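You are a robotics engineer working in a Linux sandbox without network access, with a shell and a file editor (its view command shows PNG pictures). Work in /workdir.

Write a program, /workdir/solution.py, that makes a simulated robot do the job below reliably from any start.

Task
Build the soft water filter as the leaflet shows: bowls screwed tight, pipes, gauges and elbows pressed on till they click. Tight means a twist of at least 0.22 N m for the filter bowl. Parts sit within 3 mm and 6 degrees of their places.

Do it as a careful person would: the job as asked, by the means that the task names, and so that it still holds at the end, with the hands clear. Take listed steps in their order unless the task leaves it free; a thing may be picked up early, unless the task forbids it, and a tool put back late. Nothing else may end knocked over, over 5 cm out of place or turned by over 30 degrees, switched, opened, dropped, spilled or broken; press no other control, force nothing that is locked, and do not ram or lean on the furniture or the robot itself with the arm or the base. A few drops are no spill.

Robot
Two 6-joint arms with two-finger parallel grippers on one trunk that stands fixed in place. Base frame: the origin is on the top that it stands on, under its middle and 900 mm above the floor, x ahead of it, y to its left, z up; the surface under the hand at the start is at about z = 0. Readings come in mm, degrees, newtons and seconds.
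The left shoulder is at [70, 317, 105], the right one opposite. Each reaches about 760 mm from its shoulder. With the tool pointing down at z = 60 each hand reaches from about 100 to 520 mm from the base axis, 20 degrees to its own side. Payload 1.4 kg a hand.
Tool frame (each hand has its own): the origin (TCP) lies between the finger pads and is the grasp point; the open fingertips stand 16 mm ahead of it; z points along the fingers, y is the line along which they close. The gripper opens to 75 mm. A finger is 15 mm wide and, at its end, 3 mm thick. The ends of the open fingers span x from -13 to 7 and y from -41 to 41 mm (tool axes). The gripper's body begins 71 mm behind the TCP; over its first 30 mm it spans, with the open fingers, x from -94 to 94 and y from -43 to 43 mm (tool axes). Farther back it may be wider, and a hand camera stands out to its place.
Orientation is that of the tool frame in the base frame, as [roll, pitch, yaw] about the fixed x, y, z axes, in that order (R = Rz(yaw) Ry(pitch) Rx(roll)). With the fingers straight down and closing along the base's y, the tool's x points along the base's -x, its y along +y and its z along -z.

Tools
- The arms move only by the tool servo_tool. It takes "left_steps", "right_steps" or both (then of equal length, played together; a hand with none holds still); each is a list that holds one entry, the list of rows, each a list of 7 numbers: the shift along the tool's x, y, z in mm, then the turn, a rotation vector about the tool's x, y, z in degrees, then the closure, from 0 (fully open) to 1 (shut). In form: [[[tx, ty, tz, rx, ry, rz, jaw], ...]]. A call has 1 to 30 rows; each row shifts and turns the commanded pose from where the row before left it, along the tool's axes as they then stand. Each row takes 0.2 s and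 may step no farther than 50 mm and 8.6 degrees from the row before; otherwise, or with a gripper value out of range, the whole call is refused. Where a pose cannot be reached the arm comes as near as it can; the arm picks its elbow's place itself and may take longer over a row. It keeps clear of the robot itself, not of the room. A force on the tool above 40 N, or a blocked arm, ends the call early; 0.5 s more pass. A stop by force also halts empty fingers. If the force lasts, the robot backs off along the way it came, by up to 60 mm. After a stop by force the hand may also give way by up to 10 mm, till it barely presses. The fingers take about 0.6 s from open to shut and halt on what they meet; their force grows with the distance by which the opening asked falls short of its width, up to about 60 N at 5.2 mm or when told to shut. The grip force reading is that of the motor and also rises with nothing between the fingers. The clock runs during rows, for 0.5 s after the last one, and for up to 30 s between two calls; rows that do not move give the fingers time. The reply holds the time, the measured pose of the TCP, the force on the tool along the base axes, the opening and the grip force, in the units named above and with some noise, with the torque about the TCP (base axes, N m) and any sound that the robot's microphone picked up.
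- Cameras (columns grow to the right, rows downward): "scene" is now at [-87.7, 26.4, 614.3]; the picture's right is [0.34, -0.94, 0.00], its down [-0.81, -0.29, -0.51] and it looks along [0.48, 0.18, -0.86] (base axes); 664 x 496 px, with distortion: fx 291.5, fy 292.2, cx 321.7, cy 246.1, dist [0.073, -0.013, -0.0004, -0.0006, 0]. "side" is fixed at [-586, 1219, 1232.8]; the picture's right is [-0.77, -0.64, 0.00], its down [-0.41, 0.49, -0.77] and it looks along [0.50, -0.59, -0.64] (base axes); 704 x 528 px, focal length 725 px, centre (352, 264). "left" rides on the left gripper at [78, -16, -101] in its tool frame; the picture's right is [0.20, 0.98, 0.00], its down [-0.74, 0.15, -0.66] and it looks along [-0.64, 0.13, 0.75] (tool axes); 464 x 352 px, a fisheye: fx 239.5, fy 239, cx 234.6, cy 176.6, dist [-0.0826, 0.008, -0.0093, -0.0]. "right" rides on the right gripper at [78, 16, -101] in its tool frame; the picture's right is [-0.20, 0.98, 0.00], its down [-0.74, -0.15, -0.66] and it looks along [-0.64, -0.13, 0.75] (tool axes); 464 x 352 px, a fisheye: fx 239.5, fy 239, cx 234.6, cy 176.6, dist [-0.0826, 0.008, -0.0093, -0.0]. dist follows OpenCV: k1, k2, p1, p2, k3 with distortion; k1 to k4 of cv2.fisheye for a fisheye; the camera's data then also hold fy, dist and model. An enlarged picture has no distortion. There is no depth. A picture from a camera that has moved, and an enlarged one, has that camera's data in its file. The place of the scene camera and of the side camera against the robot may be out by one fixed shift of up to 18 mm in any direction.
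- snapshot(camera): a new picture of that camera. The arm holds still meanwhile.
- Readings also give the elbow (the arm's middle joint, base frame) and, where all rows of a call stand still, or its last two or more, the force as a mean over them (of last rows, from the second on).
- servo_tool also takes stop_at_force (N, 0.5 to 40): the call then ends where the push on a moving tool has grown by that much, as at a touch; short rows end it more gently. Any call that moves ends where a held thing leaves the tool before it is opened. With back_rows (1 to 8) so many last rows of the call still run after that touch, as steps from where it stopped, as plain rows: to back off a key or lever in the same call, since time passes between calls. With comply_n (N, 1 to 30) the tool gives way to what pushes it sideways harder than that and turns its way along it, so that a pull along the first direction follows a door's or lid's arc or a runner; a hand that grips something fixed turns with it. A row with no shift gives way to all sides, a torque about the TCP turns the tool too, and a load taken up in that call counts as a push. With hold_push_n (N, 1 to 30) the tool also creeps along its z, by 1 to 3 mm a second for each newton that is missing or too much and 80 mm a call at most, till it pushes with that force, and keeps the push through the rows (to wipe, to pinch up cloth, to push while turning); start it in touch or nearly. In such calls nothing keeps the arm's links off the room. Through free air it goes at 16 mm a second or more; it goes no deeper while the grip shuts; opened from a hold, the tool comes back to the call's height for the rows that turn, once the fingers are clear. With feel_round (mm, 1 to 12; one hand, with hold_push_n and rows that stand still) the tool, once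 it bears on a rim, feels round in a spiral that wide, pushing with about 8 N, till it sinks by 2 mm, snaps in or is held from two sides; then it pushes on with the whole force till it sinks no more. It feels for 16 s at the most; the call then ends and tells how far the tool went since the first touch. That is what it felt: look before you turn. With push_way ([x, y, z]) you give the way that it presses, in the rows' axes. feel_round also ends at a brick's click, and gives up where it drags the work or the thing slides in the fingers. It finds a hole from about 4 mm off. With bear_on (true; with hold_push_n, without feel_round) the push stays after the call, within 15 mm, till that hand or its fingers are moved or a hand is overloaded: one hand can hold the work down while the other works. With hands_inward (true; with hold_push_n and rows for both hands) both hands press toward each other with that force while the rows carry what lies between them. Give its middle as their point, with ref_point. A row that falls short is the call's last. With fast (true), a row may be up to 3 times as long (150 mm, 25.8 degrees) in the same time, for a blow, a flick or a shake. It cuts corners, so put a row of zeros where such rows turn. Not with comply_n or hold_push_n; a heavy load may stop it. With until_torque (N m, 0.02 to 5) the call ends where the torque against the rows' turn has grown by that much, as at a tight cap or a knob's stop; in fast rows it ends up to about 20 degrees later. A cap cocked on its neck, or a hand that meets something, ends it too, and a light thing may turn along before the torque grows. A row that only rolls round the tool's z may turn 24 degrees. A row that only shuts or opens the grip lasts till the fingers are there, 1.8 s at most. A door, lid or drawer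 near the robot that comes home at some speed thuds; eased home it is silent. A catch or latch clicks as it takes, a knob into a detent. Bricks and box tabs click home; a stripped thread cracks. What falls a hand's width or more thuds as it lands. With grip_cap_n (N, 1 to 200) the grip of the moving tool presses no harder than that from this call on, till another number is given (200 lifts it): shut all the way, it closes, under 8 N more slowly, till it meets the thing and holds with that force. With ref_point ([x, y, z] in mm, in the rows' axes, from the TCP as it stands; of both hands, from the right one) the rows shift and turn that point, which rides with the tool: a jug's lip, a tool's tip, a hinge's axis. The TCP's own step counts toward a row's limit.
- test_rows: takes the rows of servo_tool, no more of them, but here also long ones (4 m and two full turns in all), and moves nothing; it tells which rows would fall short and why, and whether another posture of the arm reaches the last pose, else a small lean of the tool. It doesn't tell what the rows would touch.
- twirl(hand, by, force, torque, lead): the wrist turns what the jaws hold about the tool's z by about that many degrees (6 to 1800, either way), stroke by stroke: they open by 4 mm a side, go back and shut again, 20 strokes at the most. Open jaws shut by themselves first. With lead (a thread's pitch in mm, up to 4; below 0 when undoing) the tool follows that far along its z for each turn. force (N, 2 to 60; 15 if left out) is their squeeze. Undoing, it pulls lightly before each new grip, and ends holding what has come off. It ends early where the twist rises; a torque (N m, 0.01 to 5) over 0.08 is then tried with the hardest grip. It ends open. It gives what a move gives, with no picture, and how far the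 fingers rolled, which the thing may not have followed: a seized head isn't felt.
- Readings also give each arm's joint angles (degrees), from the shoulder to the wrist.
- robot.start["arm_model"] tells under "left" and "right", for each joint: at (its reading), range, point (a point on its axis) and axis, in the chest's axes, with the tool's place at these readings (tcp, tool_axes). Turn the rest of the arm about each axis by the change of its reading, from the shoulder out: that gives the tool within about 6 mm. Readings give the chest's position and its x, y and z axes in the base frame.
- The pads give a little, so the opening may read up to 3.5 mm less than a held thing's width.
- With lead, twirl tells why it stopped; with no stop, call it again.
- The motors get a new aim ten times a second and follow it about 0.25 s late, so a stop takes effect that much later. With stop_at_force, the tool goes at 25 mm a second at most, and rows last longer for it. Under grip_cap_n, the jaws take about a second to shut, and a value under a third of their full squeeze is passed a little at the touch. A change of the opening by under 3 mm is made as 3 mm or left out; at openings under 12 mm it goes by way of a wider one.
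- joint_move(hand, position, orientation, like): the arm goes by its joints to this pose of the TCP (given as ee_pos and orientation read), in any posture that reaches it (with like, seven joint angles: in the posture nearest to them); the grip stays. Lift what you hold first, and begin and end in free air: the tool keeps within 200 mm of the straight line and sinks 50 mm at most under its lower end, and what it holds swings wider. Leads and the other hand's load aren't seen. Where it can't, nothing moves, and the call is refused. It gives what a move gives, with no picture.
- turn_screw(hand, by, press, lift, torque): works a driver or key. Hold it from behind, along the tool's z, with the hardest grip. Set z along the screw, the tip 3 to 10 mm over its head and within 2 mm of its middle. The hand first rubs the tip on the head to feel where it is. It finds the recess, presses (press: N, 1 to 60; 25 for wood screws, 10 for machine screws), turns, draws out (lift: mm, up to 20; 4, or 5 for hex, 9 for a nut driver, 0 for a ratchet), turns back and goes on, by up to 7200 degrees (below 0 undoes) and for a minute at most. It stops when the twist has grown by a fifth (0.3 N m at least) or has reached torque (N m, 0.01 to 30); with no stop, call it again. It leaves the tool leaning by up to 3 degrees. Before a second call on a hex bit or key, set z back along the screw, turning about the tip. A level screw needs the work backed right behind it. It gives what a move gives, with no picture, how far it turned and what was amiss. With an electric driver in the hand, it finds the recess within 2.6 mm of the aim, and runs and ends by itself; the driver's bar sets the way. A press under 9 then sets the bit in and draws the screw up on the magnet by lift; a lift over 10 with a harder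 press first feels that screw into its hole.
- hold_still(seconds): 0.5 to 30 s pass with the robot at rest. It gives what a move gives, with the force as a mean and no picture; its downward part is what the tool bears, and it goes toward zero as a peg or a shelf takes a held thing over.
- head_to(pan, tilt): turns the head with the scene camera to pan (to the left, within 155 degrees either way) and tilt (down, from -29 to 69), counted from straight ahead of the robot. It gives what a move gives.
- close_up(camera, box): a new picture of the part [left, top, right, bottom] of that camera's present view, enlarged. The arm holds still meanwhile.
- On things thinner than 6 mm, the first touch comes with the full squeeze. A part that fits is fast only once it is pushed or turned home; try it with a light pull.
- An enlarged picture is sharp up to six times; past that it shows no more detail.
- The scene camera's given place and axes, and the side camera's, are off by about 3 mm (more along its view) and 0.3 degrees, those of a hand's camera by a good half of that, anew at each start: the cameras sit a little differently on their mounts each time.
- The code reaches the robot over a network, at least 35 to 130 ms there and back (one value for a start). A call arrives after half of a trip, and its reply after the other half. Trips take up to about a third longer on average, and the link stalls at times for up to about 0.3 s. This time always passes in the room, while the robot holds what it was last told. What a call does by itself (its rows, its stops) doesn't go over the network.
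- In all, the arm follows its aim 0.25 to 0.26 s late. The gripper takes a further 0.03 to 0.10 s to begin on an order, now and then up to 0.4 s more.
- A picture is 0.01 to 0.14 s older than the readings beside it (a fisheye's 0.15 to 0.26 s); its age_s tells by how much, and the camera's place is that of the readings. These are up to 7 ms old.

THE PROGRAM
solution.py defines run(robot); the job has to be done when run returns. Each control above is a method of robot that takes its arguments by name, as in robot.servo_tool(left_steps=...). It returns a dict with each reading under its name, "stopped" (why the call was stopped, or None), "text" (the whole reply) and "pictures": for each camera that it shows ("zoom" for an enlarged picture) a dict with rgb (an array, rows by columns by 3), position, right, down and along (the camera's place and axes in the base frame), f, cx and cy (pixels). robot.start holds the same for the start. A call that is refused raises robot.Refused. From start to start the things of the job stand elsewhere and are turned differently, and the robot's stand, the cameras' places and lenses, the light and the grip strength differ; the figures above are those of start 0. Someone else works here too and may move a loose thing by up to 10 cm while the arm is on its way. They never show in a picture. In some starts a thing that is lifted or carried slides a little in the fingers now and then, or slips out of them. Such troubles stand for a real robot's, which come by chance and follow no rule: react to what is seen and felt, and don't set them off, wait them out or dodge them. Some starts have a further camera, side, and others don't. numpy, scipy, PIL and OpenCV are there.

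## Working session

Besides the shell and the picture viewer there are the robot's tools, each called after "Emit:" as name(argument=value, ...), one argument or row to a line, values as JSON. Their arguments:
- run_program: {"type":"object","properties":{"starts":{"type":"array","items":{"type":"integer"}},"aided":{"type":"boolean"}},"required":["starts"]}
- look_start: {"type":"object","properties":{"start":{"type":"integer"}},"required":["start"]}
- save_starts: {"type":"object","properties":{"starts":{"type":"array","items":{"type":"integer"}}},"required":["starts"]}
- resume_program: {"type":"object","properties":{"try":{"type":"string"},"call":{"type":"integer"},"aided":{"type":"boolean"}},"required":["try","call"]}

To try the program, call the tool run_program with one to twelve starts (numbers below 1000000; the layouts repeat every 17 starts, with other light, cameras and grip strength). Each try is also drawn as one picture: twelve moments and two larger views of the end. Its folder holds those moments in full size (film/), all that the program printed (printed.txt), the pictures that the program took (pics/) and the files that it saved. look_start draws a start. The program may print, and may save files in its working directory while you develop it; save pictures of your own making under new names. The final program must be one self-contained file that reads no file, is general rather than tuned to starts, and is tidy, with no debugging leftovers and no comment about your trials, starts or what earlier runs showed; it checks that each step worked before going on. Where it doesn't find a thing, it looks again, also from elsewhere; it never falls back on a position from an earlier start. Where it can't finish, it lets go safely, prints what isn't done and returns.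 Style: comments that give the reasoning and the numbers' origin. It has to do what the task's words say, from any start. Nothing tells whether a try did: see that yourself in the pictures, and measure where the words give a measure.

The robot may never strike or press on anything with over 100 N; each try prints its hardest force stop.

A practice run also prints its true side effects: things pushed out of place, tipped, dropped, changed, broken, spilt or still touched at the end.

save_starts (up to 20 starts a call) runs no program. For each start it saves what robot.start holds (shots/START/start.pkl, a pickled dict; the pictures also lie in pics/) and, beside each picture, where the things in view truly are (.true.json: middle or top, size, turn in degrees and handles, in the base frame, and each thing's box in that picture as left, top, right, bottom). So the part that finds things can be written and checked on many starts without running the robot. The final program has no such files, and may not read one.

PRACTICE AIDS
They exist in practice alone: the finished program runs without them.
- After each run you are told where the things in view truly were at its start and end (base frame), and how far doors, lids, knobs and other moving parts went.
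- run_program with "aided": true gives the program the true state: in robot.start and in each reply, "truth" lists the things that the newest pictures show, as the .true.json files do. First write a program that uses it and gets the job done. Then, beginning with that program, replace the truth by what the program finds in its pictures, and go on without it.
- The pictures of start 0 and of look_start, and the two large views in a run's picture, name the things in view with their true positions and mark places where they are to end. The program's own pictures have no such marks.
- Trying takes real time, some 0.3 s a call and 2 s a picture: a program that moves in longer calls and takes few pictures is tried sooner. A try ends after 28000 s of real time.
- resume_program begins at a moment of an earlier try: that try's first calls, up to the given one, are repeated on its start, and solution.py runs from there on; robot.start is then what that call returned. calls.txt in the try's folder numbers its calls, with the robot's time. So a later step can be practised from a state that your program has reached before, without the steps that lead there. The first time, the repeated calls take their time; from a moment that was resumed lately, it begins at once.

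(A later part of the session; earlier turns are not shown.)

```bash
cd /workdir && cat dev/src/a_head.py dev/src/b_shapes.py dev/src/d_arm.py
```

```text
"""Builds the soft water filter in the order of its leaflet.

Lengths are in mm, angles in degrees, forces in N and torques in N m.
"""
import itertools

import cv2
import numpy as np
from scipy.spatial import ConvexHull

# ---------------------------------------------------------------------------
# Poses (4 x 4 matrices)
# ---------------------------------------------------------------------------

X_AXIS, Y_AXIS, UP = np.eye(3)
RAD = np.pi / 180


def turn(vector):
    """The rotation matrix of a rotation vector."""
    return cv2.Rodrigues(np.asarray(vector, float) * RAD)[0]


def angle_vector(rotation):
    """The rotation vector of a rotation matrix."""
    return cv2.Rodrigues(np.ascontiguousarray(rotation))[0].ravel() / RAD


def pose(place=(0, 0, 0), rotation=None):
    result = np.eye(4)
    result[:3, 3] = place
    if rotation is not None:
        result[:3, :3] = rotation
    return result


def inverse(frame):
    return pose(-frame[:3, :3].T @ frame[:3, 3], frame[:3, :3].T)


def apply(frame, points):
    return np.asarray(points, float) @ frame[:3, :3].T + frame[:3, 3]


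def nudged(frame, step):
    """The frame shifted by step[:3] and turned about its origin by step[3:], in outer axes."""
    return pose(frame[:3, 3] + step[:3], turn(step[3:]) @ frame[:3, :3])


def difference(frame, start):
    """The step that nudges start into frame."""
    return np.r_[frame[:3, 3] - start[:3, 3], angle_vector(frame[:3, :3] @ start[:3, :3].T)]


def raised(frame, height):
    return pose(frame[:3, 3] + height * UP, frame[:3, :3])


def unit(vectors):
    return vectors / (np.linalg.norm(vectors, axis=-1, keepdims=True) + 1e-12)


def heading(vector):
    return np.arctan2(vector[1], vector[0]) / RAD


def tilt(frame):
    """The angle between the frame's z and the vertical."""
    return np.arccos(np.clip(frame[2, 2], -1, 1)) / RAD


def level(frame):
    """The frame with its tilt taken out."""
    return nudged(frame, np.r_[0, 0, 0, unit(np.cross(frame[:3, 2], UP)) * tilt(frame)])


def spun(frame, angle):
    """The frame turned about its own z."""
    return frame @ pose(rotation=turn(angle * UP))


def lever(arm):
    """Carries a step of a rigid body from one point to another that lies `arm` away."""
    result = np.eye(6)
    result[:3, 3:] = np.cross(np.eye(3), arm).T * RAD
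    return result


def spread(shift, height, lean, spin):
    """The covariance of a pose: sideways, upward, tilt and turn about the vertical."""
    return np.diag(np.square([shift, shift, height, lean, lean, spin], dtype=float))


# ---------------------------------------------------------------------------
# Shapes. Sizes were measured on enlarged pictures of the kit and the gripper.
# ---------------------------------------------------------------------------

class Solid:
    """A convex body, for telling what is hidden and what is in the way."""

    def __init__(self, points):
        self.points = np.asarray(points, float)
        self.hull = ConvexHull(self.points)
        planes = np.unique(self.hull.equations.round(4), axis=0)
        self.normals, self.offsets = planes[:, :3].T, planes[:, 3]

    def skin(self, spacing=5.0):
        """Points along the body's edges."""
        ends = self.points[self.hull.simplices[:, [[0, 1], [1, 2], [2, 0]]].reshape(-1, 2)]
        points = np.vstack([np.linspace(a, b, int(np.linalg.norm(b - a) / spacing) + 2) for a, b in ends])
        return points[np.unique((points // spacing), axis=0, return_index=True)[1]]

    def distance(self, points):
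        """Never more than the true distance; negative inside."""
        return (points @ self.normals + self.offsets).max(-1)

    def hides(self, eye, points, margin):
        """Which lines of sight pass through the body, grown by the margin."""
        near = eye @ self.normals + self.offsets - margin
        fall = near - (points @ self.normals + self.offsets - margin)
        fall[np.abs(fall) < 1e-9] = 1e-9
        crossing = near / fall
        enters = np.where(fall > 0, crossing, 0).max(-1)
        return enters < np.where(fall < 0, crossing, 1).min(-1).clip(max=1)


def circle(count):
    angles = np.linspace(0, 2 * np.pi, count, endpoint=False)
    return np.c_[np.cos(angles), np.sin(angles), 0 * angles]


def box(x, y, z):
    return Solid(list(itertools.product(x, y, z)))


def drum(profile, frame=np.eye(4)):
    """The convex body that (radius, height) pairs sweep about the frame's z."""
    return Solid(apply(frame, np.vstack([r * circle(20) + z * UP for r, z in profile])))


def edges(points, along, outward, colour):
    """Edge samples, one a row: place, direction, the side away from `colour`, its number."""
    rows = np.empty((len(points), 10))
    rows[:, :3], rows[:, 3:6], rows[:, 6:9] = points, along, outward
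    rows[:, 9] = list(COLOURS).index(colour)
    return rows


class Lathe:
    """A turned surface. The profile runs up its outside as (radius, height, colour from here on).

    A change of colour shows as an edge inside the outline.
    """

    def __init__(self, profile, frame=np.eye(4), count=48, closed=False):
        self.frame, self.count, self.closed = frame, count, closed
        self.corners = np.array([corner[:2] for corner in profile], float)
        self.colours = [corner[2] for corner in profile]
        runs = np.roll(self.corners, -1, 0) - self.corners
        self.lengths, self.runs = np.linalg.norm(runs, axis=1), unit(runs)
        self.faces = len(profile) - (not closed)

    def solid(self):
        return drum([corner for corner in self.corners if corner[0]], self.frame)

    def outline(self, eye):
        """The edges seen from the eye, before asking what hides them."""
        eye = apply(inverse(self.frame), eye)
        radial, rows = circle(self.count), []
        around = np.cross(UP, radial)
        for i in range(self.faces):
            (r, z), (dr, dz), colour = self.corners[i], self.runs[i], self.colours[i]
            if dz > 0.3 and self.lengths[i] > 2:
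                # Where the line of sight grazes this cone.
                cosine = (r + dr * (eye[2] - z) / dz) / (np.hypot(*eye[:2]) + 1e-9)
                count = int(np.clip(self.lengths[i] * self.count / 60, 2, 20))
                runs = (np.arange(count)[:, None] + 0.5) * self.lengths[i] / count
                for side in (-1, 1) if abs(cosine) < 1 else ():
                    angle = heading(eye) * RAD + side * np.arccos(cosine)
                    out = np.array([np.cos(angle), np.sin(angle), 0])
                    along = dr * out + dz * UP
                    rows.append(edges(r * out + z * UP + runs * along, along, out, colour))
            if r == 0 or not (i or self.closed):
                continue
            # The rim between this face and the one before it.
            (br, bz), before = self.runs[i - 1], self.colours[i - 1]
            points = r * radial + z * UP
            lower, upper = bz * radial - br * UP, dz * radial - dr * UP
            sees_lower = ((eye - points) * lower).sum(1) > 0
            sees_upper = ((eye - points) * upper).sum(1) > 0
            convex = br * dz - bz * dr > 1e-6
            onward = (br + dr) * radial + (bz + dz) * UP
            for chosen, outward, inside in (
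                    (sees_lower & ~sees_upper & convex, lower + upper, before),
                    (sees_upper & ~sees_lower & convex, lower + upper, colour),
                    (sees_lower & sees_upper & (before != colour), -onward, colour)):
                rows.append(edges(points[chosen], around[chosen], outward[chosen], inside))
        rows = np.vstack(rows)
        rows[:, :9] = (rows[:, :9].reshape(-1, 3) @ self.frame[:3, :3].T).reshape(-1, 9)
        rows[:, :3] += self.frame[:3, 3]
        return rows


class Shape:
    """A part: its origin is the middle of its mouth, with z up when it is fitted.

    core: points that show the part's colour from wherever they are seen.
    period: the turn about z after which it looks the same, 0 if it is round.
    """

    def __init__(self, colour, lathes, solids, core, period=0, opaque=True):
        self.colour, self.lathes, self.solids, self.core = colour, lathes, solids, core
        self.period, self.opaque = period, opaque
        self.skin = np.vstack([solid.skin() for solid in solids])
        self.corners = np.vstack([solid.points for solid in solids])
        self.height = self.corners[:, 2].max()
        self.middle = self.height / 2 * UP
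        self.radius = np.linalg.norm(self.corners - self.middle, axis=1).max()

    def outline(self, eye):
        rows = np.vstack([lathe.outline(eye) for lathe in self.lathes])
        for solid in self.solids if self.opaque else ():
            rows = rows[~solid.hides(eye, rows[:, :3], -0.25)]
        return rows


def tube(radius, low, high, chamfer, colour):
    """The profile of a chamfered cylinder."""
    return [(0, low, colour), (radius - chamfer, low, colour), (radius, low + chamfer, colour),
            (radius, high - chamfer, colour), (radius - chamfer, high, colour), (0, high, colour)]


def body(profile, frame=np.eye(4)):
    return drum([corner[:2] for corner in profile if corner[0]], frame)


def hoops(radius, heights, count=6):
    return np.vstack([radius * circle(count) + z * UP for z in heights])


def make_ring():
    section = (26.75, 2.5) + 2.58 * (circle(8) @ turn(22.5 * UP))[:, :2]
    lathe = Lathe([(*corner, "red") for corner in section], count=64, closed=True)
    return Shape("red", [lathe], [drum([(29, 0), (29, 5)])], hoops(26.7, [2.5], 24), opaque=False)


def make_cartridge(colour):
    foot, head = tube(18.95, 0, 5, 1, colour), tube(18.95, 70, 75, 1, colour)
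    side = [(18.4, 5, colour), (18.4, 70, colour)]
    return Shape(colour, [Lathe(foot[:4]), Lathe(side), Lathe(head[2:])],
                 [body(tube(18.5, 0, 75, 0.8, colour))], hoops(14, [4, 26, 49, 71]))


def make_bowl():
    collar = [(0, 0, "navy"), (27.9, 0, "navy"), (28.3, 0.4, "navy"), (28.3, 11.5, "navy")]
    glass = [(27.5, 11.5, "glass"), (27.5, 79, "glass")]
    cap = [(0, 79.2, "navy"), (28, 79.2, "navy"), (28, 88, "navy"), (24, 92, "navy"), (0, 92, "navy")]
    return Shape("navy", [Lathe(collar), Lathe(glass), Lathe(cap)],
                 [body(collar), body(glass), body(cap)], np.vstack([hoops(23, [86], 12), hoops(10, [86])]))


def make_gauge():
    socket, case = tube(8.9, 0, 16, 0.6, "brass"), tube(16.9, 20, 36, 1.5, "steel")
    case.insert(5, (14.85, 36, "white"))
    return Shape("white", [Lathe(socket[:4]), Lathe(case)],
                 [drum([(9, 0), (9, 20)]), body(case)], np.vstack([hoops(11, [36], 12), hoops(5, [36])]))


def make_post(height, colour, y=0):
    """An upright of a pipe."""
    profile = [(0, 0), (8.45, 0), (8.95, 0.5), (8.95, height - 1), (7.95, height), (0, height)]
    return Lathe([(*corner, colour) for corner in profile], pose(y * Y_AXIS))


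def make_link():
    bar = Lathe(tube(6.95, -8, 8, 0, "grey")[2:4], pose((0, 0, 23), turn((-90, 0, 0))))
    lathes = [make_post(32, "grey", -16), make_post(32, "grey", 16), bar]
    core = np.vstack([hoops(6, [4, 16, 28], 4) + y * Y_AXIS for y in (-16, 16)] + [hoops(4, [23], 4)])
    return Shape("grey", lathes, [lathe.solid() for lathe in lathes], core, period=180)


def make_elbow(colour):
    """The spout points along y."""
    spout = Lathe(tube(5.5, 7, 24, 0.6, colour)[2:], pose((0, 0, 25), turn((-90, 0, 0))))
    lathes = [make_post(34, colour), spout]
    core = np.vstack([hoops(6, [4, 16, 30], 4)] + [hoops(2, [25], 3) + y * Y_AXIS for y in (15, 20)])
    return Shape(colour, lathes, [lathe.solid() for lathe in lathes], core, period=360)


class BlockShape:
    """The origin is the middle of the top; x points to the necks and y to the inlet."""

    colour = "white"
    THICKNESS, FILLET = 30, 5.2
    NECKS = [np.array([32., y, 0]) for y in (90, 0, -90)]  # sediment, carbon, resin
    NECK_HEIGHT, SPIGOT_HEIGHT = 13, 22
    NIPPLES = [np.array([-46., y, 0]) for y in (140, 98, 60, 28, -28, -60, -98, -140)]
    NIPPLE_HEIGHT = 13.6

    def __init__(self):
        nipple = [(3.9, 0, "brass"), (3.9, self.NIPPLE_HEIGHT - 1.4, "brass"),
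                  (2.5, self.NIPPLE_HEIGHT, "brass"), (0, self.NIPPLE_HEIGHT, "brass")]
        self.lathes = [Lathe([(5, 0, "white")] + nipple, pose(at), 20) for at in self.NIPPLES]
        self.slab = box((-70, 70), (-160, 160), (-self.THICKNESS, 0))
        self.studs = [body(nipple, pose(at)) for at in self.NIPPLES]
        for at in self.NECKS:
            self.studs += [drum([(23.2, 0), (23.2, self.NECK_HEIGHT)], pose(at)),
                           drum([(5, 0), (5, self.SPIGOT_HEIGHT)], pose(at))]
        self.skin = np.vstack([solid.skin() for solid in [self.slab] + self.studs])
        # For hiding, the slab is lower, so that it doesn't hide what lies on it.
        self.solids = [box((-70, 70), (-160, 160), (-self.THICKNESS, -4))] + self.studs
        self.core = np.array(list(itertools.product((-60, -28, 60), range(-148, 149, 37), [0])), float)
        rows, radial = [], circle(24)
        for neck in self.NECKS:
            label = np.array([-7.8, neck[1], 0])
            for side in (-1, 1):
                rows.append(edges(label + side * 5.45 * X_AXIS + np.outer(range(-24, 25, 4), Y_AXIS),
                                  Y_AXIS, -side * X_AXIS, "white"))
                rows.append(edges(label + side * 25.9 * Y_AXIS + np.outer(range(-4, 5, 2), X_AXIS),
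                                  X_AXIS, -side * Y_AXIS, "white"))
            rows.append(edges(neck + 20.35 * radial + self.NECK_HEIGHT * UP,
                              np.cross(UP, radial), -radial, "white"))
        self.marks = np.vstack(rows)

    def outline(self, eye):
        rows = [self.marks] + [lathe.outline(eye) for lathe in self.lathes]
        for out, along, half, length in ((X_AXIS, Y_AXIS, 70, 150), (Y_AXIS, X_AXIS, 160, 60)):
            for outward in (out, -out):
                # The line of sight grazes the rounded edge, unless it sees the side below.
                axis = outward * (half - self.FILLET) - self.FILLET * UP
                normal = unit(np.cross(along, axis - eye))
                normal *= np.sign(normal @ outward)
                if normal[2] > 0.05:
                    runs = np.outer(range(-length, length + 1, 6), along)
                    rows.append(edges(axis + self.FILLET * normal + runs, along, normal, "white"))
        rows = np.vstack(rows)
        for solid in self.studs:
            rows = rows[~solid.hides(eye, rows[:, :3], -0.25)]
        return rows


# A ring comes on a rack of two short bars, which stick out from under it.
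RACK_HEIGHT = 7
RACK = np.vstack([box((side * 19, side * 33), (-4, 4), (0, RACK_HEIGHT)).skin(3) for side in (1, -1)])


class Fingertips:
    """The outline of the open fingers as their own camera sees them, in tool axes."""

    def __init__(self):
        back, rows = np.arange(1.5, 24, 1.5), []  # distances from the tip
        for mirror in np.array([(1, 1, 1), (1, -1, 1)]):
< truncated lines 353-422 >
...e = robot, side
        model, chest = robot.start["arm_model"][side], np.array(robot.start["chest position"])
        self.rest_joints = np.array(model["at"])[self.JOINTS]
        self.limits = np.array(model["range"])[self.JOINTS]
        self.limits[2, 0] = max(self.limits[2, 0], 20)  # a straighter elbow is hard to steer
        self.pivots = np.array(model["point"])[self.JOINTS] + chest
        self.axes = unit(np.array(model["axis"])[self.JOINTS])
        left, _, right = np.linalg.svd(np.array(model["tool_axes"]).T)
        self.rest_tool = pose(model["tcp"] + chest, left @ right)
        self.base = self.pivots[0] * (1, 1, 0)
        self.lens = robot.start["pictures"][side]
        self.read_mount = self.mount = inverse(self.rest_tool) @ camera_pose(self.lens)
        self.errors, self.covariance = np.zeros(len(self.PRIOR)), np.diag(self.PRIOR ** 2)
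        self.joints, self.lag = self.rest_joints, np.zeros(6)  # lag: commanded less read angles
        self.opening, self.balance, self.clicks = self.FULL_OPENING, np.ones(3), 0
        self.reading, self.parked = robot.start, False
        self.part = self.held = None  # what the fingers hold, and its pose in the tool's frame

    # ----- kinematics

    def chain(self, joints):
        """The tool's pose, and the joints' pivots and axes."""
        frame, pivots, axes = np.eye(4), [], []
        for pivot, axis, angle in zip(self.pivots, self.axes, joints - self.rest_joints):
            pivots.append(apply(frame, pivot))
            axes.append(frame[:3, :3] @ axis)
            rotation = turn(axis * angle)
            frame = frame @ pose(pivot - rotation @ pivot, rotation)
        return frame @ self.rest_tool, np.array(pivots), np.array(axes)

    @staticmethod
    def jacobian(point, pivots, axes):
        return np.vstack([np.cross(axes, point - pivots).T * RAD, axes.T])

    def loads(self, joints):
        """Rough gravity torques; the filter learns their scale."""
        tool, pivots, axes = self.chain(joints)
        centres = np.array([pivots[1:3].mean(0), pivots[2:4].mean(0), pivots[3], pivots[4],
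                            apply(tool, (-40, 0, -110))])
        weights = np.outer([0.009, 0.009, 0.004, 0.004, 0.007], -UP)  # N, scaled from mm to m
        return np.array([np.cross(centres[j - 1:] - pivots[j], weights[j - 1:]).sum(0) @ axes[j]
                         for j in (1, 2, 3)])

    def corrections(self, joints):
        """What to add to the read angles, and the frame in which the arm then stands."""
        rest, base = self.errors[self.REST], self.errors[self.BASE]
        angles = self.errors[self.OFFSETS] + rest[:6]
        angles[1:4] += self.errors[self.SAG] * self.loads(joints)
        return angles, nudged(pose(self.base), base + np.r_[rest[6:], 0, 0, 0]) @ pose(-self.base)

    def tool_at(self, joints):
        angles, stand = self.corrections(joints)
        return stand @ self.chain(joints + angles)[0]

    @property
    def tool(self):
        """Where the tool truly is, as far as is known."""
        return self.tool_at(self.joints)

    def nearest(self, goal, seed=None, firmness=4.0, margin=0.0):
        """The readings within the joints' limits that bring the tool nearest to the goal.

        A degree of its turn counts as `firmness` mm.
        """
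        if seed is None:  # a bent arm that faces the goal
            seed = np.array([0, 15, 90, 60, 90, 0.])
            facing = heading(self.chain(seed)[0][:3, 3] - self.base)
            seed[0] = (heading(goal[:3, 3] - self.base) - facing) * self.axes[0, 2]
        low, high = self.limits[:, 0] + margin, self.limits[:, 1] - margin
        joints, weights = seed.clip(low, high), np.repeat([1, firmness], 3)
        for _ in range(2):
            angles, stand = self.corrections(joints)
            aim = inverse(stand) @ goal
            for _ in range(15):
                tool, pivots, axes = self.chain(joints + angles)
                miss = difference(aim, tool) * weights
                slope = self.jacobian(tool[:3, 3], pivots, axes) * weights[:, None]
                for _ in range(3):
                    step = np.linalg.solve(slope.T @ slope + 0.002 * np.eye(6), slope.T @ miss)
                    stuck = ((joints <= low) & (step < 0)) | ((joints >= high) & (step > 0))
                    if not stuck.any():
                        break
                    slope[:, stuck] = 0
                joints = (joints + step * 30 / max(30, np.abs(step).max())).clip(low, high)
                if np.abs(step).max() < 0.05:
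                    break
        return joints

    def room(self, joints):
        """Degrees to the nearest joint limit."""
        return np.minimum(joints - self.limits[:, 0], self.limits[:, 1] - joints).min()

    def solve(self, goal, seed=None):
        """The readings at which the tool is truly at the goal, or None."""
        joints = self.nearest(goal, seed)
        return joints if np.abs(difference(goal, self.tool_at(joints))).max() < 0.5 else None

    def stretch(self, joints, force, point):
        """How far to aim past the joints' angles to push down with a force at a point of the tool."""
        tool, pivots, axes = self.chain(joints)
        return -force * 1e-3 / RAD * self.jacobian(apply(tool, point), pivots, axes)[2] / self.STIFFNESS

    # ----- what the camera teaches

    def sensitivity(self, point):
        """How the hand's pose about a point depends on each error."""
        angles, stand = self.corrections(self.joints)
        _, pivots, axes = self.chain(self.joints + angles)
        slope = self.jacobian(point, apply(stand, pivots), axes @ stand[:3, :3].T)
        return np.hstack([slope, slope[:, 1:4] * self.loads(self.joints), lever(point - self.base),
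                          slope, np.eye(6)[:, :3]])

    def doubt(self, point):
        """The covariance of the hand's pose about a point."""
        slope = self.sensitivity(point)
        return slope @ self.covariance @ slope.T

    def slack(self, slide, swivel):
        """The covariance of what is held, which may slide and swivel between the pads."""
        tool = self.tool
        axes = lever((tool @ self.held)[:3, 3] - apply(tool, (0, 0, 10))) @ np.kron(np.eye(2), tool[:3, :3])
        return axes @ np.diag(np.square([slide, 0.6, slide, 1, swivel, 1 + swivel / 5])) @ axes.T

    def learn(self, fit, true_frame, leeway=0.0):
        """Corrects the errors by a fit of something whose pose is known to within a covariance."""
        slope = self.sensitivity(true_frame[:3, 3])
        doubt = slope @ self.covariance @ slope.T + leeway
        gain = self.covariance @ slope.T @ np.linalg.inv(doubt)
        self.errors = self.errors + gain @ difference(true_frame, fit.frame)
        left = np.linalg.inv(np.linalg.inv(doubt) + fit.information)
        self.covariance = self.covariance - gain @ (doubt - left) @ gain.T

    def take_reading(self, tool, joints):
        """Sharpens joint readings (to 0.1 degree) by the tool's pose (to 0.1 mm)."""
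        guess, pivots, axes = self.chain(joints)
        weights = np.array([0.5, 0.5, 0.5, 1, 1, 1])
        slope = self.jacobian(guess[:3, 3], pivots, axes) * weights[:, None]
        joints = joints + np.linalg.solve(slope.T @ slope + 0.3 * np.eye(6),
                                          slope.T @ (difference(tool, guess) * weights))
        moved = joints - self.joints
        keep = np.ones(len(self.errors))
        keep[self.REST] = np.exp(-np.abs(moved).max() / 15 - 0.02)
        self.errors = self.errors * keep
        self.covariance = self.covariance * np.outer(keep, keep) + np.diag((1 - keep ** 2) * self.PRIOR ** 2)
        self.joints, self.lag = joints, self.lag - moved

    def picture(self, points=None, border=0.0):
        """A picture from the hand: the whole view, or enlarged to just hold the points."""
        for _ in range(3):
            before = self.tool
            picture = take_picture(self.robot, self.side, View(self.lens, before @ self.mount), points, border)
            self.take_reading(camera_pose(picture) @ inverse(self.read_mount), self.joints)
            # A picture is older than its reading, so it only counts once the arm has stopped creeping.
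            if np.linalg.norm((self.tool - before)[:3, 3]) < 1.2:
                break
        return picture

    def views(self, pictures):
        return [View(picture, self.tool @ self.mount, self.balance) for picture in pictures]

    def find_mount(self):
        """Corrects the camera's given place, some 2 mm off, by the open fingers."""
        view = View(self.picture(apply(self.tool, FINGERTIPS.rows[:, :3]), 10), self.read_mount)
        fit = Fit([view], FINGERTIPS, np.eye(4), spread(2, 2.5, 0.05, 0.05))
        trace("  mount", fit.frame[:3, 3], fit)
        if fit.support > 0.6:
            self.mount = inverse(fit.frame) @ self.read_mount

    # ----- motion

    @property
    def width(self):
        return self.reading[self.side + "_width"]

    @property
    def twist(self):
        """The torque on the tool about the vertical."""
        return self.reading[self.side + "_wrist_torque"][2]

    def send(self, rows, **options):
        reply = self.robot.servo_tool(**{self.side + "_steps": [rows]}, **options)
        roll, pitch, yaw = reply[self.side + "_orientation"]
        rotation = turn(yaw * UP) @ turn(pitch * Y_AXIS) @ turn(roll * X_AXIS)
        self.reading = reply
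        self.clicks += "snap" in reply["text"] or "click" in reply["text"]
        self.take_reading(pose(reply[self.side + "_ee_pos"], rotation),
                          np.array(reply[self.side + "_joint angles"])[self.JOINTS])
        if reply["stopped"] or "out of reach" in reply["text"]:
            self.lag = np.zeros(6)  # the robot has set its aim anew
            raise Trouble(f"the {self.side} arm was stopped: {reply['stopped'] or 'out of reach'}")

    def command(self, aims, pause=0):
        """Plays commanded joint angles, one set a row, and then rests for some rows."""
        closure = 1 - self.opening / self.FULL_OPENING
        aims = list(aims) + [aims[-1]] * pause
        for first in range(0, len(aims), 30):
            batch = [self.joints + self.lag] + aims[first:first + 30]
            frames = [self.chain(aim)[0] for aim in batch]
            steps = [inverse(before) @ after for before, after in zip(frames, frames[1:])]
            self.lag = batch[-1] - self.joints
            self.send([[*step[:3, 3].tolist(), *angle_vector(step[:3, :3]).tolist(), closure] for step in steps])

    def follow(self, path, speed=25.0, stretch=0.0, pause=2, free=False):
        """Moves along a list of joint readings, at most `speed` mm a row, easing in and out.

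        Each joint is aimed past its goal by its friction, and by the stretch of a push.
        The pause lets the arm settle, since a picture is up to 0.26 s old.
        free: nothing is touched on the way.
        """
        path = np.array([self.joints, *path])
        frames = [self.chain(joints)[0] for joints in path]
        steps = np.array([difference(after, before) for before, after in zip(frames, frames[1:])])
        sizes = np.maximum(np.linalg.norm(steps[:, :3], axis=1), 5 * np.linalg.norm(steps[:, 3:], axis=1))
        marks = np.r_[0, np.cumsum(sizes + 1e-6)]
        strain = self.lag - self.lag.clip(-self.FRICTION, self.FRICTION)
        count = int(np.ceil(1.5 * marks[-1] / speed + np.abs(stretch - strain).max() / 2))
        shares = np.linspace(0, 1, count + 1)
        shares = shares ** 2 * (3 - 2 * shares)
        goals = np.array([np.interp(shares * marks[-1], marks, column) for column in path.T]).T
        drag, aims = np.zeros(6), []
        for share, before, goal in zip(shares[1:], goals, goals[1:]):
            # A joint stops within 0.15 degrees of its goal, so one that is within 0.1 is left at rest.
            drag = (drag + (goal - before) / 0.1).clip(-1, 1)
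            aims.append(goal + drag * self.FRICTION + (1 - share) * strain + share * stretch)
        self.command(np.clip(aims, self.limits[:, 0], self.limits[:, 1]), pause)
        if free:
            # The lag is a sum over all rows so far, and drifts. In free air it is known: a joint
            # that has just slid lags by its friction, and one that sticks by no more.
            slid = (self.joints - path[0]) * drag > 0.1
            known = np.where(slid, np.sign(drag) * self.FRICTION, self.lag.clip(-self.FRICTION, self.FRICTION))
            self.lag = self.lag + np.where(slid, 0.2, 0.5) * (known - self.lag).clip(-1, 1)

    def line(self, goal):
        """Joint readings along the straight way to a pose, as far as the limits let the arm follow."""
        step = difference(goal, self.tool)
        count = int(max(np.linalg.norm(step[:3]) / 12, np.linalg.norm(step[3:]) / 5)) + 1
        path = [self.joints]
        for number in range(1, count + 1):
            path.append(self.nearest(nudged(self.tool, step * number / count), path[-1], 1, 0.7))
        return path[1:]

    def move(self, goal, speed=20.0, force=0.0, free=False):
        """One straight move, ending in a downward push along the axis of what is held."""
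        path = self.line(goal)
        point = np.zeros(3) if self.held is None else self.held[:3, 3]
        self.follow(path, speed, self.stretch(path[-1], force, point), free=free)

    def settle(self, goal, tolerance=0.7, tries=5):
        """Moves to a pose, and corrects till the mouth of what is held is over its place."""
        point = np.eye(4) if self.held is None else self.held
        for _ in range(tries):
            self.move(goal, 12, free=True)
            miss = difference(goal @ point, self.tool @ point)
            if np.linalg.norm(miss * (1, 1, 0.5, 0.4, 0.4, 0.4)) < tolerance:
                break
        if np.linalg.norm(miss[:3]) > 5:
            raise Trouble(f"the {self.side} hand does not get to its place")

    def set_fingers(self, opening, force=200):
        self.opening = float(np.clip(opening, 0, self.FULL_OPENING))
        row = [0.] * 6 + [1 - self.opening / self.FULL_OPENING]
        self.send([row] * 4, grip_cap_n=force)


def take_picture(robot, camera, whole, points=None, border=0.0):
    """A snapshot, or a close-up of the points and a border (mm); `whole` is the camera's view."""
    if points is None:
        return robot.snapshot(camera=camera)["pictures"][camera]
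    pixels = whole.project(points)
    scale = whole.picture["f"] / np.linalg.norm(points - whole.frame[:3, 3], axis=1).min()
    low, high = pixels.min(0) - border * scale, pixels.max(0) + border * scale
    half = np.maximum(high - low, whole.size.max() / 6) / 2  # no sharper beyond six times
    middle = ((low + high) / 2).clip(20, whole.size - 20)
    corners = np.r_[(middle - half).clip(min=0), (middle + half).clip(max=whole.size)]
    return robot.close_up(camera=camera, box=corners.round().astype(int).tolist())["pictures"]["zoom"]
```

```bash
cd /workdir && cat dev/src/g_steps.py
```

```text
# ---------------------------------------------------------------------------
# The work
# ---------------------------------------------------------------------------

class Builder:
    HOVER = 14.0  # the fingertips or the carried mouth stay this far over things until they are seen close up
    ATTEMPTS = 10  # for each seat

    def __init__(self, robot):
        self.robot, self.bench = robot, Bench(robot)

    # ----- getting about

    def travel(self, arm, goal):
        """Takes the hand to a pose (or as near as it gets), with the other hand out of the way."""
        for other in self.bench.arms:
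            if other is not arm:
                self.park(other)
        arm.parked = False
        self.go(arm, arm.nearest(goal, None, 0.3, 1.5))

    def go(self, arm, joints):
        arm.follow(Space(self.bench, arm).route(joints), speed=30, pause=3, free=True)

    def park(self, arm):
        """Folds the arm high over its own foot, turned a little outward."""
        if not arm.parked:
            yaw = 35 * np.sign(arm.base[1])
            joints = arm.nearest(hand_pose(arm.base + turn(yaw * UP) @ (220, 0, 200), yaw, 12), None, 0.3, 3)
            if self.bench.block is None:
                arm.move(raised(arm.tool, max(0, 200 - arm.tool[2, 3])))
                arm.follow([joints])
            else:
                self.go(arm, joints)
            arm.parked = True

    def look_from(self, arm, point, height, swing=0, pitch=15):
        """Puts the hand over a point, swung from the heading in which the arm points."""
        self.travel(arm, hand_pose((*point[:2], self.bench.board + height), heading(point - arm.base) + swing, pitch))

    def over(self, tool, part, gap=HOVER):
        """The tool's pose raised till the fingertips, 16 mm ahead, are a gap over the part."""
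        top = part.top
        if any(seat.part is part for seat in self.bench.seats):  # a ring lies lower than the spigot
            top = max(top, self.bench.block[2, 3] + BLOCK.SPIGOT_HEIGHT)
        return raised(tool, top + gap + 16 - tool[2, 3])

    # ----- taking stock

    def locate_block(self):
        bench = self.bench
        pan, down = self.robot.start["head pan, tilt"]
        for head in (None, (pan + 25, down), (pan - 25, down), (pan - 55, down), (pan, down - 15)):
            if head:
                self.robot.head_to(pan=head[0], tilt=head[1])
            seen = bench.find_block()
            if seen is not None:
                return bench.anchor(seen)
        raise Trouble("the filter block is not to be seen")

    def calibrate(self, arm):
        """Learns the camera's place from the fingertips, and the arm's errors from the block."""
        bench, good = self.bench, 0
        nearer = unit((arm.base - bench.block[:3, 3]) * (1, 1, 0))
        far = np.linalg.norm((arm.base - bench.block[:3, 3])[:2])
        point = bench.block[:3, 3] + nearer * max(20, far - 400)
        for height, swing, pitch in ((170, 0, 20), (140, 35, 12), (130, -35, 12), (130, 0, 35), (150, 0, 25)):
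            self.look_from(arm, point, height, swing, pitch)
            picture = arm.picture()
            if not good:
                arm.find_mount()
                arm.balance = white_balance(View(picture, arm.tool @ arm.mount), bench.block, bench.bodies(BLOCK))
            good += bench.sight_block(arm, arm.views([picture])[0]).good
            if good == 4:
                return
        if good < 2:
            raise Trouble(f"the {arm.side} hand's camera does not find the block")

    def search(self, kinds):
        """Looks for missing parts: from the head, and then with the hands from all over the bench."""
        bench = self.bench
        for arm in bench.arms:
            self.park(arm)
        bench.scan_scene(kinds)
        for swing in (0, 40, -40):
            for y in (330, -330, 120, -120):
                if not any(map(bench.missing, kinds)):
                    return
                point = bench.block[:3, 3] + (-70, y, 0)
                arm = min(bench.arms, key=lambda arm: np.linalg.norm(arm.base - point))
                self.look_from(arm, point, 170, swing, 10)
                bench.detect(arm.views([arm.picture()]), kinds)

    def prepare(self):
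        bench = self.bench
        for arm in bench.arms:
            self.park(arm)
        self.locate_block()
        bench.scan_scene()
        for arm in bench.arms[::-1]:
            self.calibrate(arm)
        if any(map(bench.missing, SHAPES)):
            self.search(SHAPES)
        bench.mark_area()

    # ----- picking

    def plan(self, parts, seat):
        """The cheapest way to take one of the parts to the seat."""
        bench, plans = self.bench, []
        period, target = SHAPES[seat.kind].period, bench.place_of(seat)
        for arm in bench.arms:
            around_seat, around_parts = Space(bench, arm, seat.part), [Space(bench, arm, part) for part in parts]
            for grip in grips(seat.kind):
                places = around_seat.options(target, period, grip.over @ grip.frame, (grip.width + 10, grip.width),
                                             max(12, seat.entry + 4), seat.force, grip.mouth)
                for part, space in zip(parts, around_parts) if places else ():
                    picks = space.options(part.frame, period, grip.frame, (grip.width + 14, grip.width), 12)
                    plans += [Plan(arm, part, grip, pick, place) for pick in picks for place in places]
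        if not plans:
            raise Trouble(f"no hand can take the {seat.kind} to its place")
        return min(plans, key=lambda plan: plan.cost)

    def inspect(self, arm, part, shift):
        """Measures a loose part from close by. One that stands on the board also corrects the arm."""
        bench = self.bench
        spin = 8 if part.shape.period else 0.01
        leeway = spread(shift, 0.8, 0.5, spin) if part.upright else spread(shift, shift, 3, spin)
        view = bench.close_view(arm, part, 8 + 2 * shift)
        fit = Fit([view], part.shape, part.frame, leeway + arm.doubt(part.frame[:3, 3]), bench.bodies(part))
        trace("  inspect", part.kind, difference(fit.frame, part.frame), fit.frame[:3, 3], fit)
        if fit.quality < 0.4:
            bench.forget(part)
            raise Trouble(f"the {part.kind} is not where it was")
        seen = inverse(arm.tool) @ fit.frame
        arm.learn(fit, part.frame, leeway)
        part.frame = level(arm.tool @ seen) if part.upright else arm.tool @ seen

    def pick(self, plan):
        bench, arm, part, grip = self.bench, plan.arm, plan.part, plan.grip
        part.frame = plan.pick.tool @ inverse(grip.frame)
        self.travel(arm, self.over(plan.pick.tool, part))
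        arm.set_fingers(grip.width + 16)
        bench.sight_block(arm)
        self.inspect(arm, part, 4)
        arm.settle(self.over(part.frame @ grip.frame, part, 2), 2)
        self.inspect(arm, part, 1.5)
        arm.settle(raised(part.frame @ grip.frame, grip.sink), 1)
        if grip.sink:
            arm.move(raised(part.frame @ grip.frame, -grip.sink), 5)
        self.grasp(arm, grip)
        arm.part, arm.held = part, inverse(arm.tool) @ part.frame
        self.see_held(arm)

    def grasp(self, arm, grip):
        arm.set_fingers(0, grip.force)
        trace("  gripped", arm.width, arm.reading[arm.side + "_grasp_force"])
        if not grip.fits(arm.width):
            raise Trouble("the fingers have missed")

    def see_held(self, arm):
        """Measures how the part sits in the fingers.

        A small swivel hardly shows, so the part is taken to sit as it did, unless the
        picture clearly tells that it has slid.
        """
        part = arm.part
        part.frame = arm.tool @ arm.held
        view = self.bench.close_view(arm, part, 12)
        bodies = finger_solids(arm.tool, arm.width + 1) + [(self.bench.block, BLOCK.solids)]
        guess = arm.tool @ arm.held
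        fit = Fit([view], part.shape, guess, arm.slack(1.2, 4 if part.kind == "ring" else 0.6), bodies)
        if fit.support < 0.9:
            slid = Fit([view], part.shape, guess, arm.slack(5, 10), bodies)
            trace("  slid?", part.kind, difference(slid.frame, guess), slid, fit.support)
            fit = slid if slid.support > fit.support + 0.08 else fit
        trace("  held", part.kind, difference(fit.frame, guess), (inverse(arm.tool) @ fit.frame)[:3, 3], fit)
        if fit.support < 0.5:
            raise Trouble(f"the {part.kind} does not show in the fingers")
        arm.held = inverse(arm.tool) @ fit.frame

    def release(self, arm):
        if arm.part:
            arm.part.frame = arm.tool @ arm.held
        arm.part = arm.held = None
        arm.set_fingers(arm.width + 13)

    # ----- setting on

    def seated_tool(self, seat):
        """The pose of the hand, turned about as planned, at which what it holds is on the seat."""
        plan = seat.plan
        tools = [spun(self.bench.place_of(seat), spin) @ plan.grip.over @ inverse(plan.arm.held)
                 for spin in range(0, 360, plan.part.shape.period or 1)]
        return max(tools, key=lambda tool: np.trace(tool[:3, :3].T @ plan.place.tool[:3, :3]))

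    def aim(self, seat, height):
        """Brings the held part to a height over its seat, looking till it is there."""
        arm = seat.plan.arm
        for looks in range(4):
            self.bench.sight_block(arm)
            self.see_held(arm)
            goal = self.seated_tool(seat)
            offset = (arm.tool @ arm.held - raised(goal, height) @ arm.held)[:3, 3]
            trace("  offset", offset)
            if np.linalg.norm(offset[:2]) < 0.7 + 0.25 * looks and abs(offset[2]) < 3:
                break
            arm.settle(raised(goal, height))
        return goal

    def lower(self, seat, entry, end):
        """Lowers the held part past the entry of a guide. Where it bears on the rim, tries beside."""
        arm = seat.plan.arm
        # The chamfers catch from about 1.5 mm off.
        for beside in np.vstack([np.zeros((2, 3)), 1.5 * circle(4)]):
            goal = self.aim(seat, entry + 3)
            aside = nudged(goal, np.r_[beside, 0, 0, 0])
            if beside.any():
                arm.settle(raised(aside, entry + 2))
            # Aiming 7 mm too low presses with 5 N, under which the hand sinks by 2 mm.
            arm.move(raised(aside, entry - 7), 5)
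            height = (arm.tool - goal)[2, 3]
            trace("  entered", entry, height, arm.reading[arm.side + "_force"])
            if height < entry - 4:
                arm.move(raised(goal, end), 8)
                height = (arm.tool - goal)[2, 3]
                trace("  lowered", end, (arm.tool @ arm.held - goal @ arm.held)[:3, 3], arm.reading[arm.side + "_force"])
                if height < end + 4:
                    return goal
            arm.settle(raised(goal, entry + 3), 2)
        raise Trouble(f"the {seat.kind} does not go on")

    def set_on(self, seat):
        """Carries the held part to its seat, sets it on and makes it fast as far as one grip does."""
        plan, arm = seat.plan, seat.plan.arm
        arm.move(raised(arm.tool, 20))
        self.travel(arm, raised(self.seated_tool(seat), seat.entry + self.HOVER))
        if seat.kind == "ring":
            goal = self.aim(seat, seat.entry + 3)
            arm.move(goal, 5)
            trace("  lowered", (arm.tool @ arm.held - goal @ arm.held)[:3, 3])
        elif seat.kind == "bowl":
            self.lower(seat, seat.entry, THREAD + 3)
            goal = self.aim(seat, THREAD + 3)
        else:
            goal = self.lower(seat, seat.entry, 0)
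        seat.part, arm.part = arm.part, None
        seat.part.frame = self.bench.place_of(seat)
        if seat.kind == "bowl":
            seat.part.frame = raised(seat.part.frame, THREAD)
            arm.move(raised(goal, THREAD - 1), 5, 2)
            self.stroke(seat, raised(goal, THREAD - 1))
        elif seat.force:
            self.press(seat, goal)
        self.release(arm)
        arm.move(self.over(arm.tool, seat.part))

    # ----- making fast

    def press(self, seat, goal):
        """Pushes harder step by step till the part clicks."""
        arm = seat.plan.arm
        clicks = arm.clicks
        for force in range(8, seat.force + 1, 4):
            arm.move(goal, 5, force)
            trace("  pressed", force, (arm.tool @ arm.held - goal @ arm.held)[:3, 3], arm.reading[arm.side + "_force"], arm.width)
            seat.fast = arm.clicks > clicks
            if seat.fast:
                break
        arm.move(goal, 5)

    def press_again(self, seat):
        """Takes a new grip on a part that has righted itself on its nipples, and presses."""
        plan, arm = seat.plan, seat.plan.arm
        arm.set_fingers(plan.grip.width + 12)
        arm.settle(raised(plan.place.tool, 2), 1)
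        self.grasp(arm, plan.grip)
        arm.held = inverse(plan.grip.frame)
        self.press(seat, plan.place.tool)
        self.release(arm)
        arm.move(self.over(arm.tool, seat.part))

    def circling(self, seat, tool):
        """The poses, 5 degrees apart, through which the hand can go clockwise round the seat."""
        arm, axis, tools = seat.plan.arm, self.bench.place_of(seat), []
        space = Space(self.bench, arm, seat.part)
        for angle in range(5, 161, 5):
            turned = spun(axis, -angle) @ inverse(axis) @ tool
            if not space.option(turned, (SCREW_GRIP.width + 13, SCREW_GRIP.width), 5):
                break
            tools.append(turned)
        return tools

    def stroke(self, seat, start):
        """Turns the gripped bowl on, pressing lightly, till the wrist's way ends or it is tight.

        Once the bowl meets the ring, the twist grows by 0.012 N m a degree. The reading includes
        the wrist's friction, so 0.33 N m are asked beyond what it reads while the bowl runs free.
        """
        arm, tools = seat.plan.arm, self.circling(seat, start)
        while tools and not seat.fast:
            free = np.median([0.08] + seat.twists)
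            count = 1 if arm.twist > free + 0.08 else 3
            path = [arm.joints]
            for tool in tools[:count]:
                path.append(arm.nearest(tool, path[-1]))
            arm.follow(path[1:], 25, arm.stretch(path[-1], 3, arm.held[:3, 3]), pause=1)
            tools = tools[count:]
            if seat.part.frame[2, 3] > self.bench.place_of(seat)[2, 3] + 2.5:
                seat.twists.append(arm.twist)
            seat.fast = arm.twist > free + 0.33
            trace("  twist", len(tools), arm.twist, free, (arm.tool - start)[2, 3], arm.width, level=1 if arm.twist > free + 0.08 else 2)
        arm.move(arm.tool, 5)

    def screw(self, seat):
        """Takes a new grip on the bowl, as far anticlockwise as pays, and turns it on."""
        arm, axis = seat.plan.arm, self.bench.place_of(seat)
        upright = pose((*axis[:2, 3], seat.part.frame[2, 3]), turn(heading(axis[:3, 3] - arm.base) * UP))
        starts = [spun(upright, angle) @ SCREW_GRIP.frame for angle in (80, 60, 40, 20)]
        start = max(starts, key=lambda tool: len(self.circling(seat, tool)))
        arm.set_fingers(SCREW_GRIP.width + 14)
        if arm.tool[2, 3] < start[2, 3] + 10:  # still round the bowl
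            path = [arm.joints]
            for tool in self.circling(seat, raised(start, 2))[::-1]:
                if difference(tool, arm.tool)[5] > 0:
                    path.append(arm.nearest(tool, path[-1]))
            arm.follow(path, 35, pause=0)
        else:
            self.travel(arm, self.over(start, seat.part))
        arm.settle(start, 1)
        self.grasp(arm, SCREW_GRIP)
        arm.held = inverse(SCREW_GRIP.frame)
        self.stroke(seat, start)
        self.release(arm)

    def flatten(self, seat):
        """Presses a ring that hangs askew down its neck, with a fingertip on either side."""
        bench, arm, ring = self.bench, seat.plan.arm, seat.part
        space, options = Space(bench, arm, ring), []
        for pitch in (0, 8, 15, 22, 30, 38):
            options += space.options(bench.place_of(seat), 0, Grip(4, 2, 0, pitch, 51).frame, (51, 51), 20)
        if not options:
            raise Trouble("the ring cannot be pressed down")
        uphill = unit(-ring.frame[:2, 2])
        tool = min(options, key=lambda option: option.cost - 8 * abs(option.tool[:2, 1] @ uphill)).tool
        arm.set_fingers(51)
        self.travel(arm, self.over(tool, ring))
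        bench.sight_block(arm)
        arm.settle(self.over(tool, ring, 0), 1)
        arm.move(tool, 5, 2)
        trace("  flattened", (arm.tool - tool)[:3, 3], arm.reading[arm.side + "_force"])
        arm.move(self.over(tool, ring))

    def review(self, seat):
        """Measures the part on its seat. Gives its height over it; one that is off it is loose again."""
        bench, arm, part = self.bench, seat.plan.arm, seat.part
        place = bench.place_of(seat)
        bench.sight_block(arm)
        view, bodies = bench.close_view(arm, part, 14), bench.bodies(part)
        fit = Fit([view], part.shape, part.frame, spread(1, 1.5, 1.5, 3), bodies)
        if fit.support < 0.75:
            askew = Fit([view], part.shape, raised(part.frame, 4), spread(3, 4, 8, 5), bodies)
            trace("  askew?", (askew.frame - place)[:3, 3], tilt(askew.frame), askew, fit.support)
            fit = askew if askew.support > fit.support + 0.05 else fit
        offset = (fit.frame - place)[:3, 3]
        trace("  review", offset, tilt(fit.frame), heading(fit.frame[:3, 0]) - heading(place[:3, 0]), fit)
        part.frame = fit.frame
        if fit.support < 0.5 and not seat.fast:
            bench.forget(part)
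            raise Trouble(f"the {part.kind} does not show on its seat")
        if np.linalg.norm(offset[:2]) > (6 if part.kind == "ring" else 3.5) and not seat.fast:
            seat.part, part.upright = None, False
            raise Trouble(f"the {part.kind} is beside its seat")
        return offset[2]

    def complete(self, seat):
        """Takes up the work on a seat from whatever state it is in."""
        bench = self.bench
        if not seat.part:
            if not any(arm.part for arm in bench.arms):
                if any(map(bench.missing, SHAPES)):
                    self.search(SHAPES)
                seat.plan = plan = self.plan(bench.loose(seat.kind), seat)
                trace("SEAT", seat.name, plan.arm.side, plan.part.frame[:3, 3], "pitch", plan.grip.pitch, "yaw", heading(plan.pick.tool[:3, 1]) - 90, heading(plan.place.tool[:3, 1]) - 90, "cost", plan.grip.cost, plan.pick.cost, plan.place.cost)
                self.pick(plan)
            self.set_on(seat)
        else:
            self.travel(seat.plan.arm, self.over(seat.plan.place.tool, seat.part))
        for _ in range(16 if seat.kind == "bowl" else 3):
            height = self.review(seat)
            seated = height < 2.2 and tilt(seat.part.frame) < 4.5
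            if seat.kind == "bowl":
                seat.done = seat.fast = seat.fast and seated
            else:
                seat.done = seat.fast if seat.force else seated
            if seat.done:
                seat.plan.arm.move(self.over(seat.plan.arm.tool, seat.part))
                return
            if seat.kind == "bowl":
                self.screw(seat)
            elif seat.kind == "ring":
                self.flatten(seat)
            elif seat.force:
                self.press_again(seat)
            else:
                break
        seat.part.upright, seat.part = False, None
        raise Trouble(f"the {seat.name} does not sit as it should")

    # ----- the whole job

    def recover(self, seat):
        """After trouble, a hand that has lost its part opens, and an empty one draws back."""
        for arm in self.bench.arms:
            if arm.part and not seat.plan.grip.fits(arm.width):
                self.bench.forget(arm.part)
                arm.part = None
            if not arm.part and not arm.parked:
                self.release(arm)
                arm.move(raised(arm.tool, 40))

    def build(self):
        self.prepare()
        for seat in self.bench.seats:
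            checkpoint(self, seat.name)
            for _ in range(self.ATTEMPTS):
                try:
                    self.recover(seat)  if _ else None
                    self.complete(seat)
                    break
                except Trouble as trouble:
                    print(f"{seat.name}: {trouble}")
            else:
                break
        for arm in self.bench.arms:
            self.park(arm)


def run(robot):
    builder = Builder(robot)
    try:
        builder.build()
    except Trouble as trouble:
        print(trouble)
    undone = [seat.name for seat in builder.bench.seats if not seat.done]
    print("Not done: " + ", ".join(undone) if undone else "The filter is built.")
```

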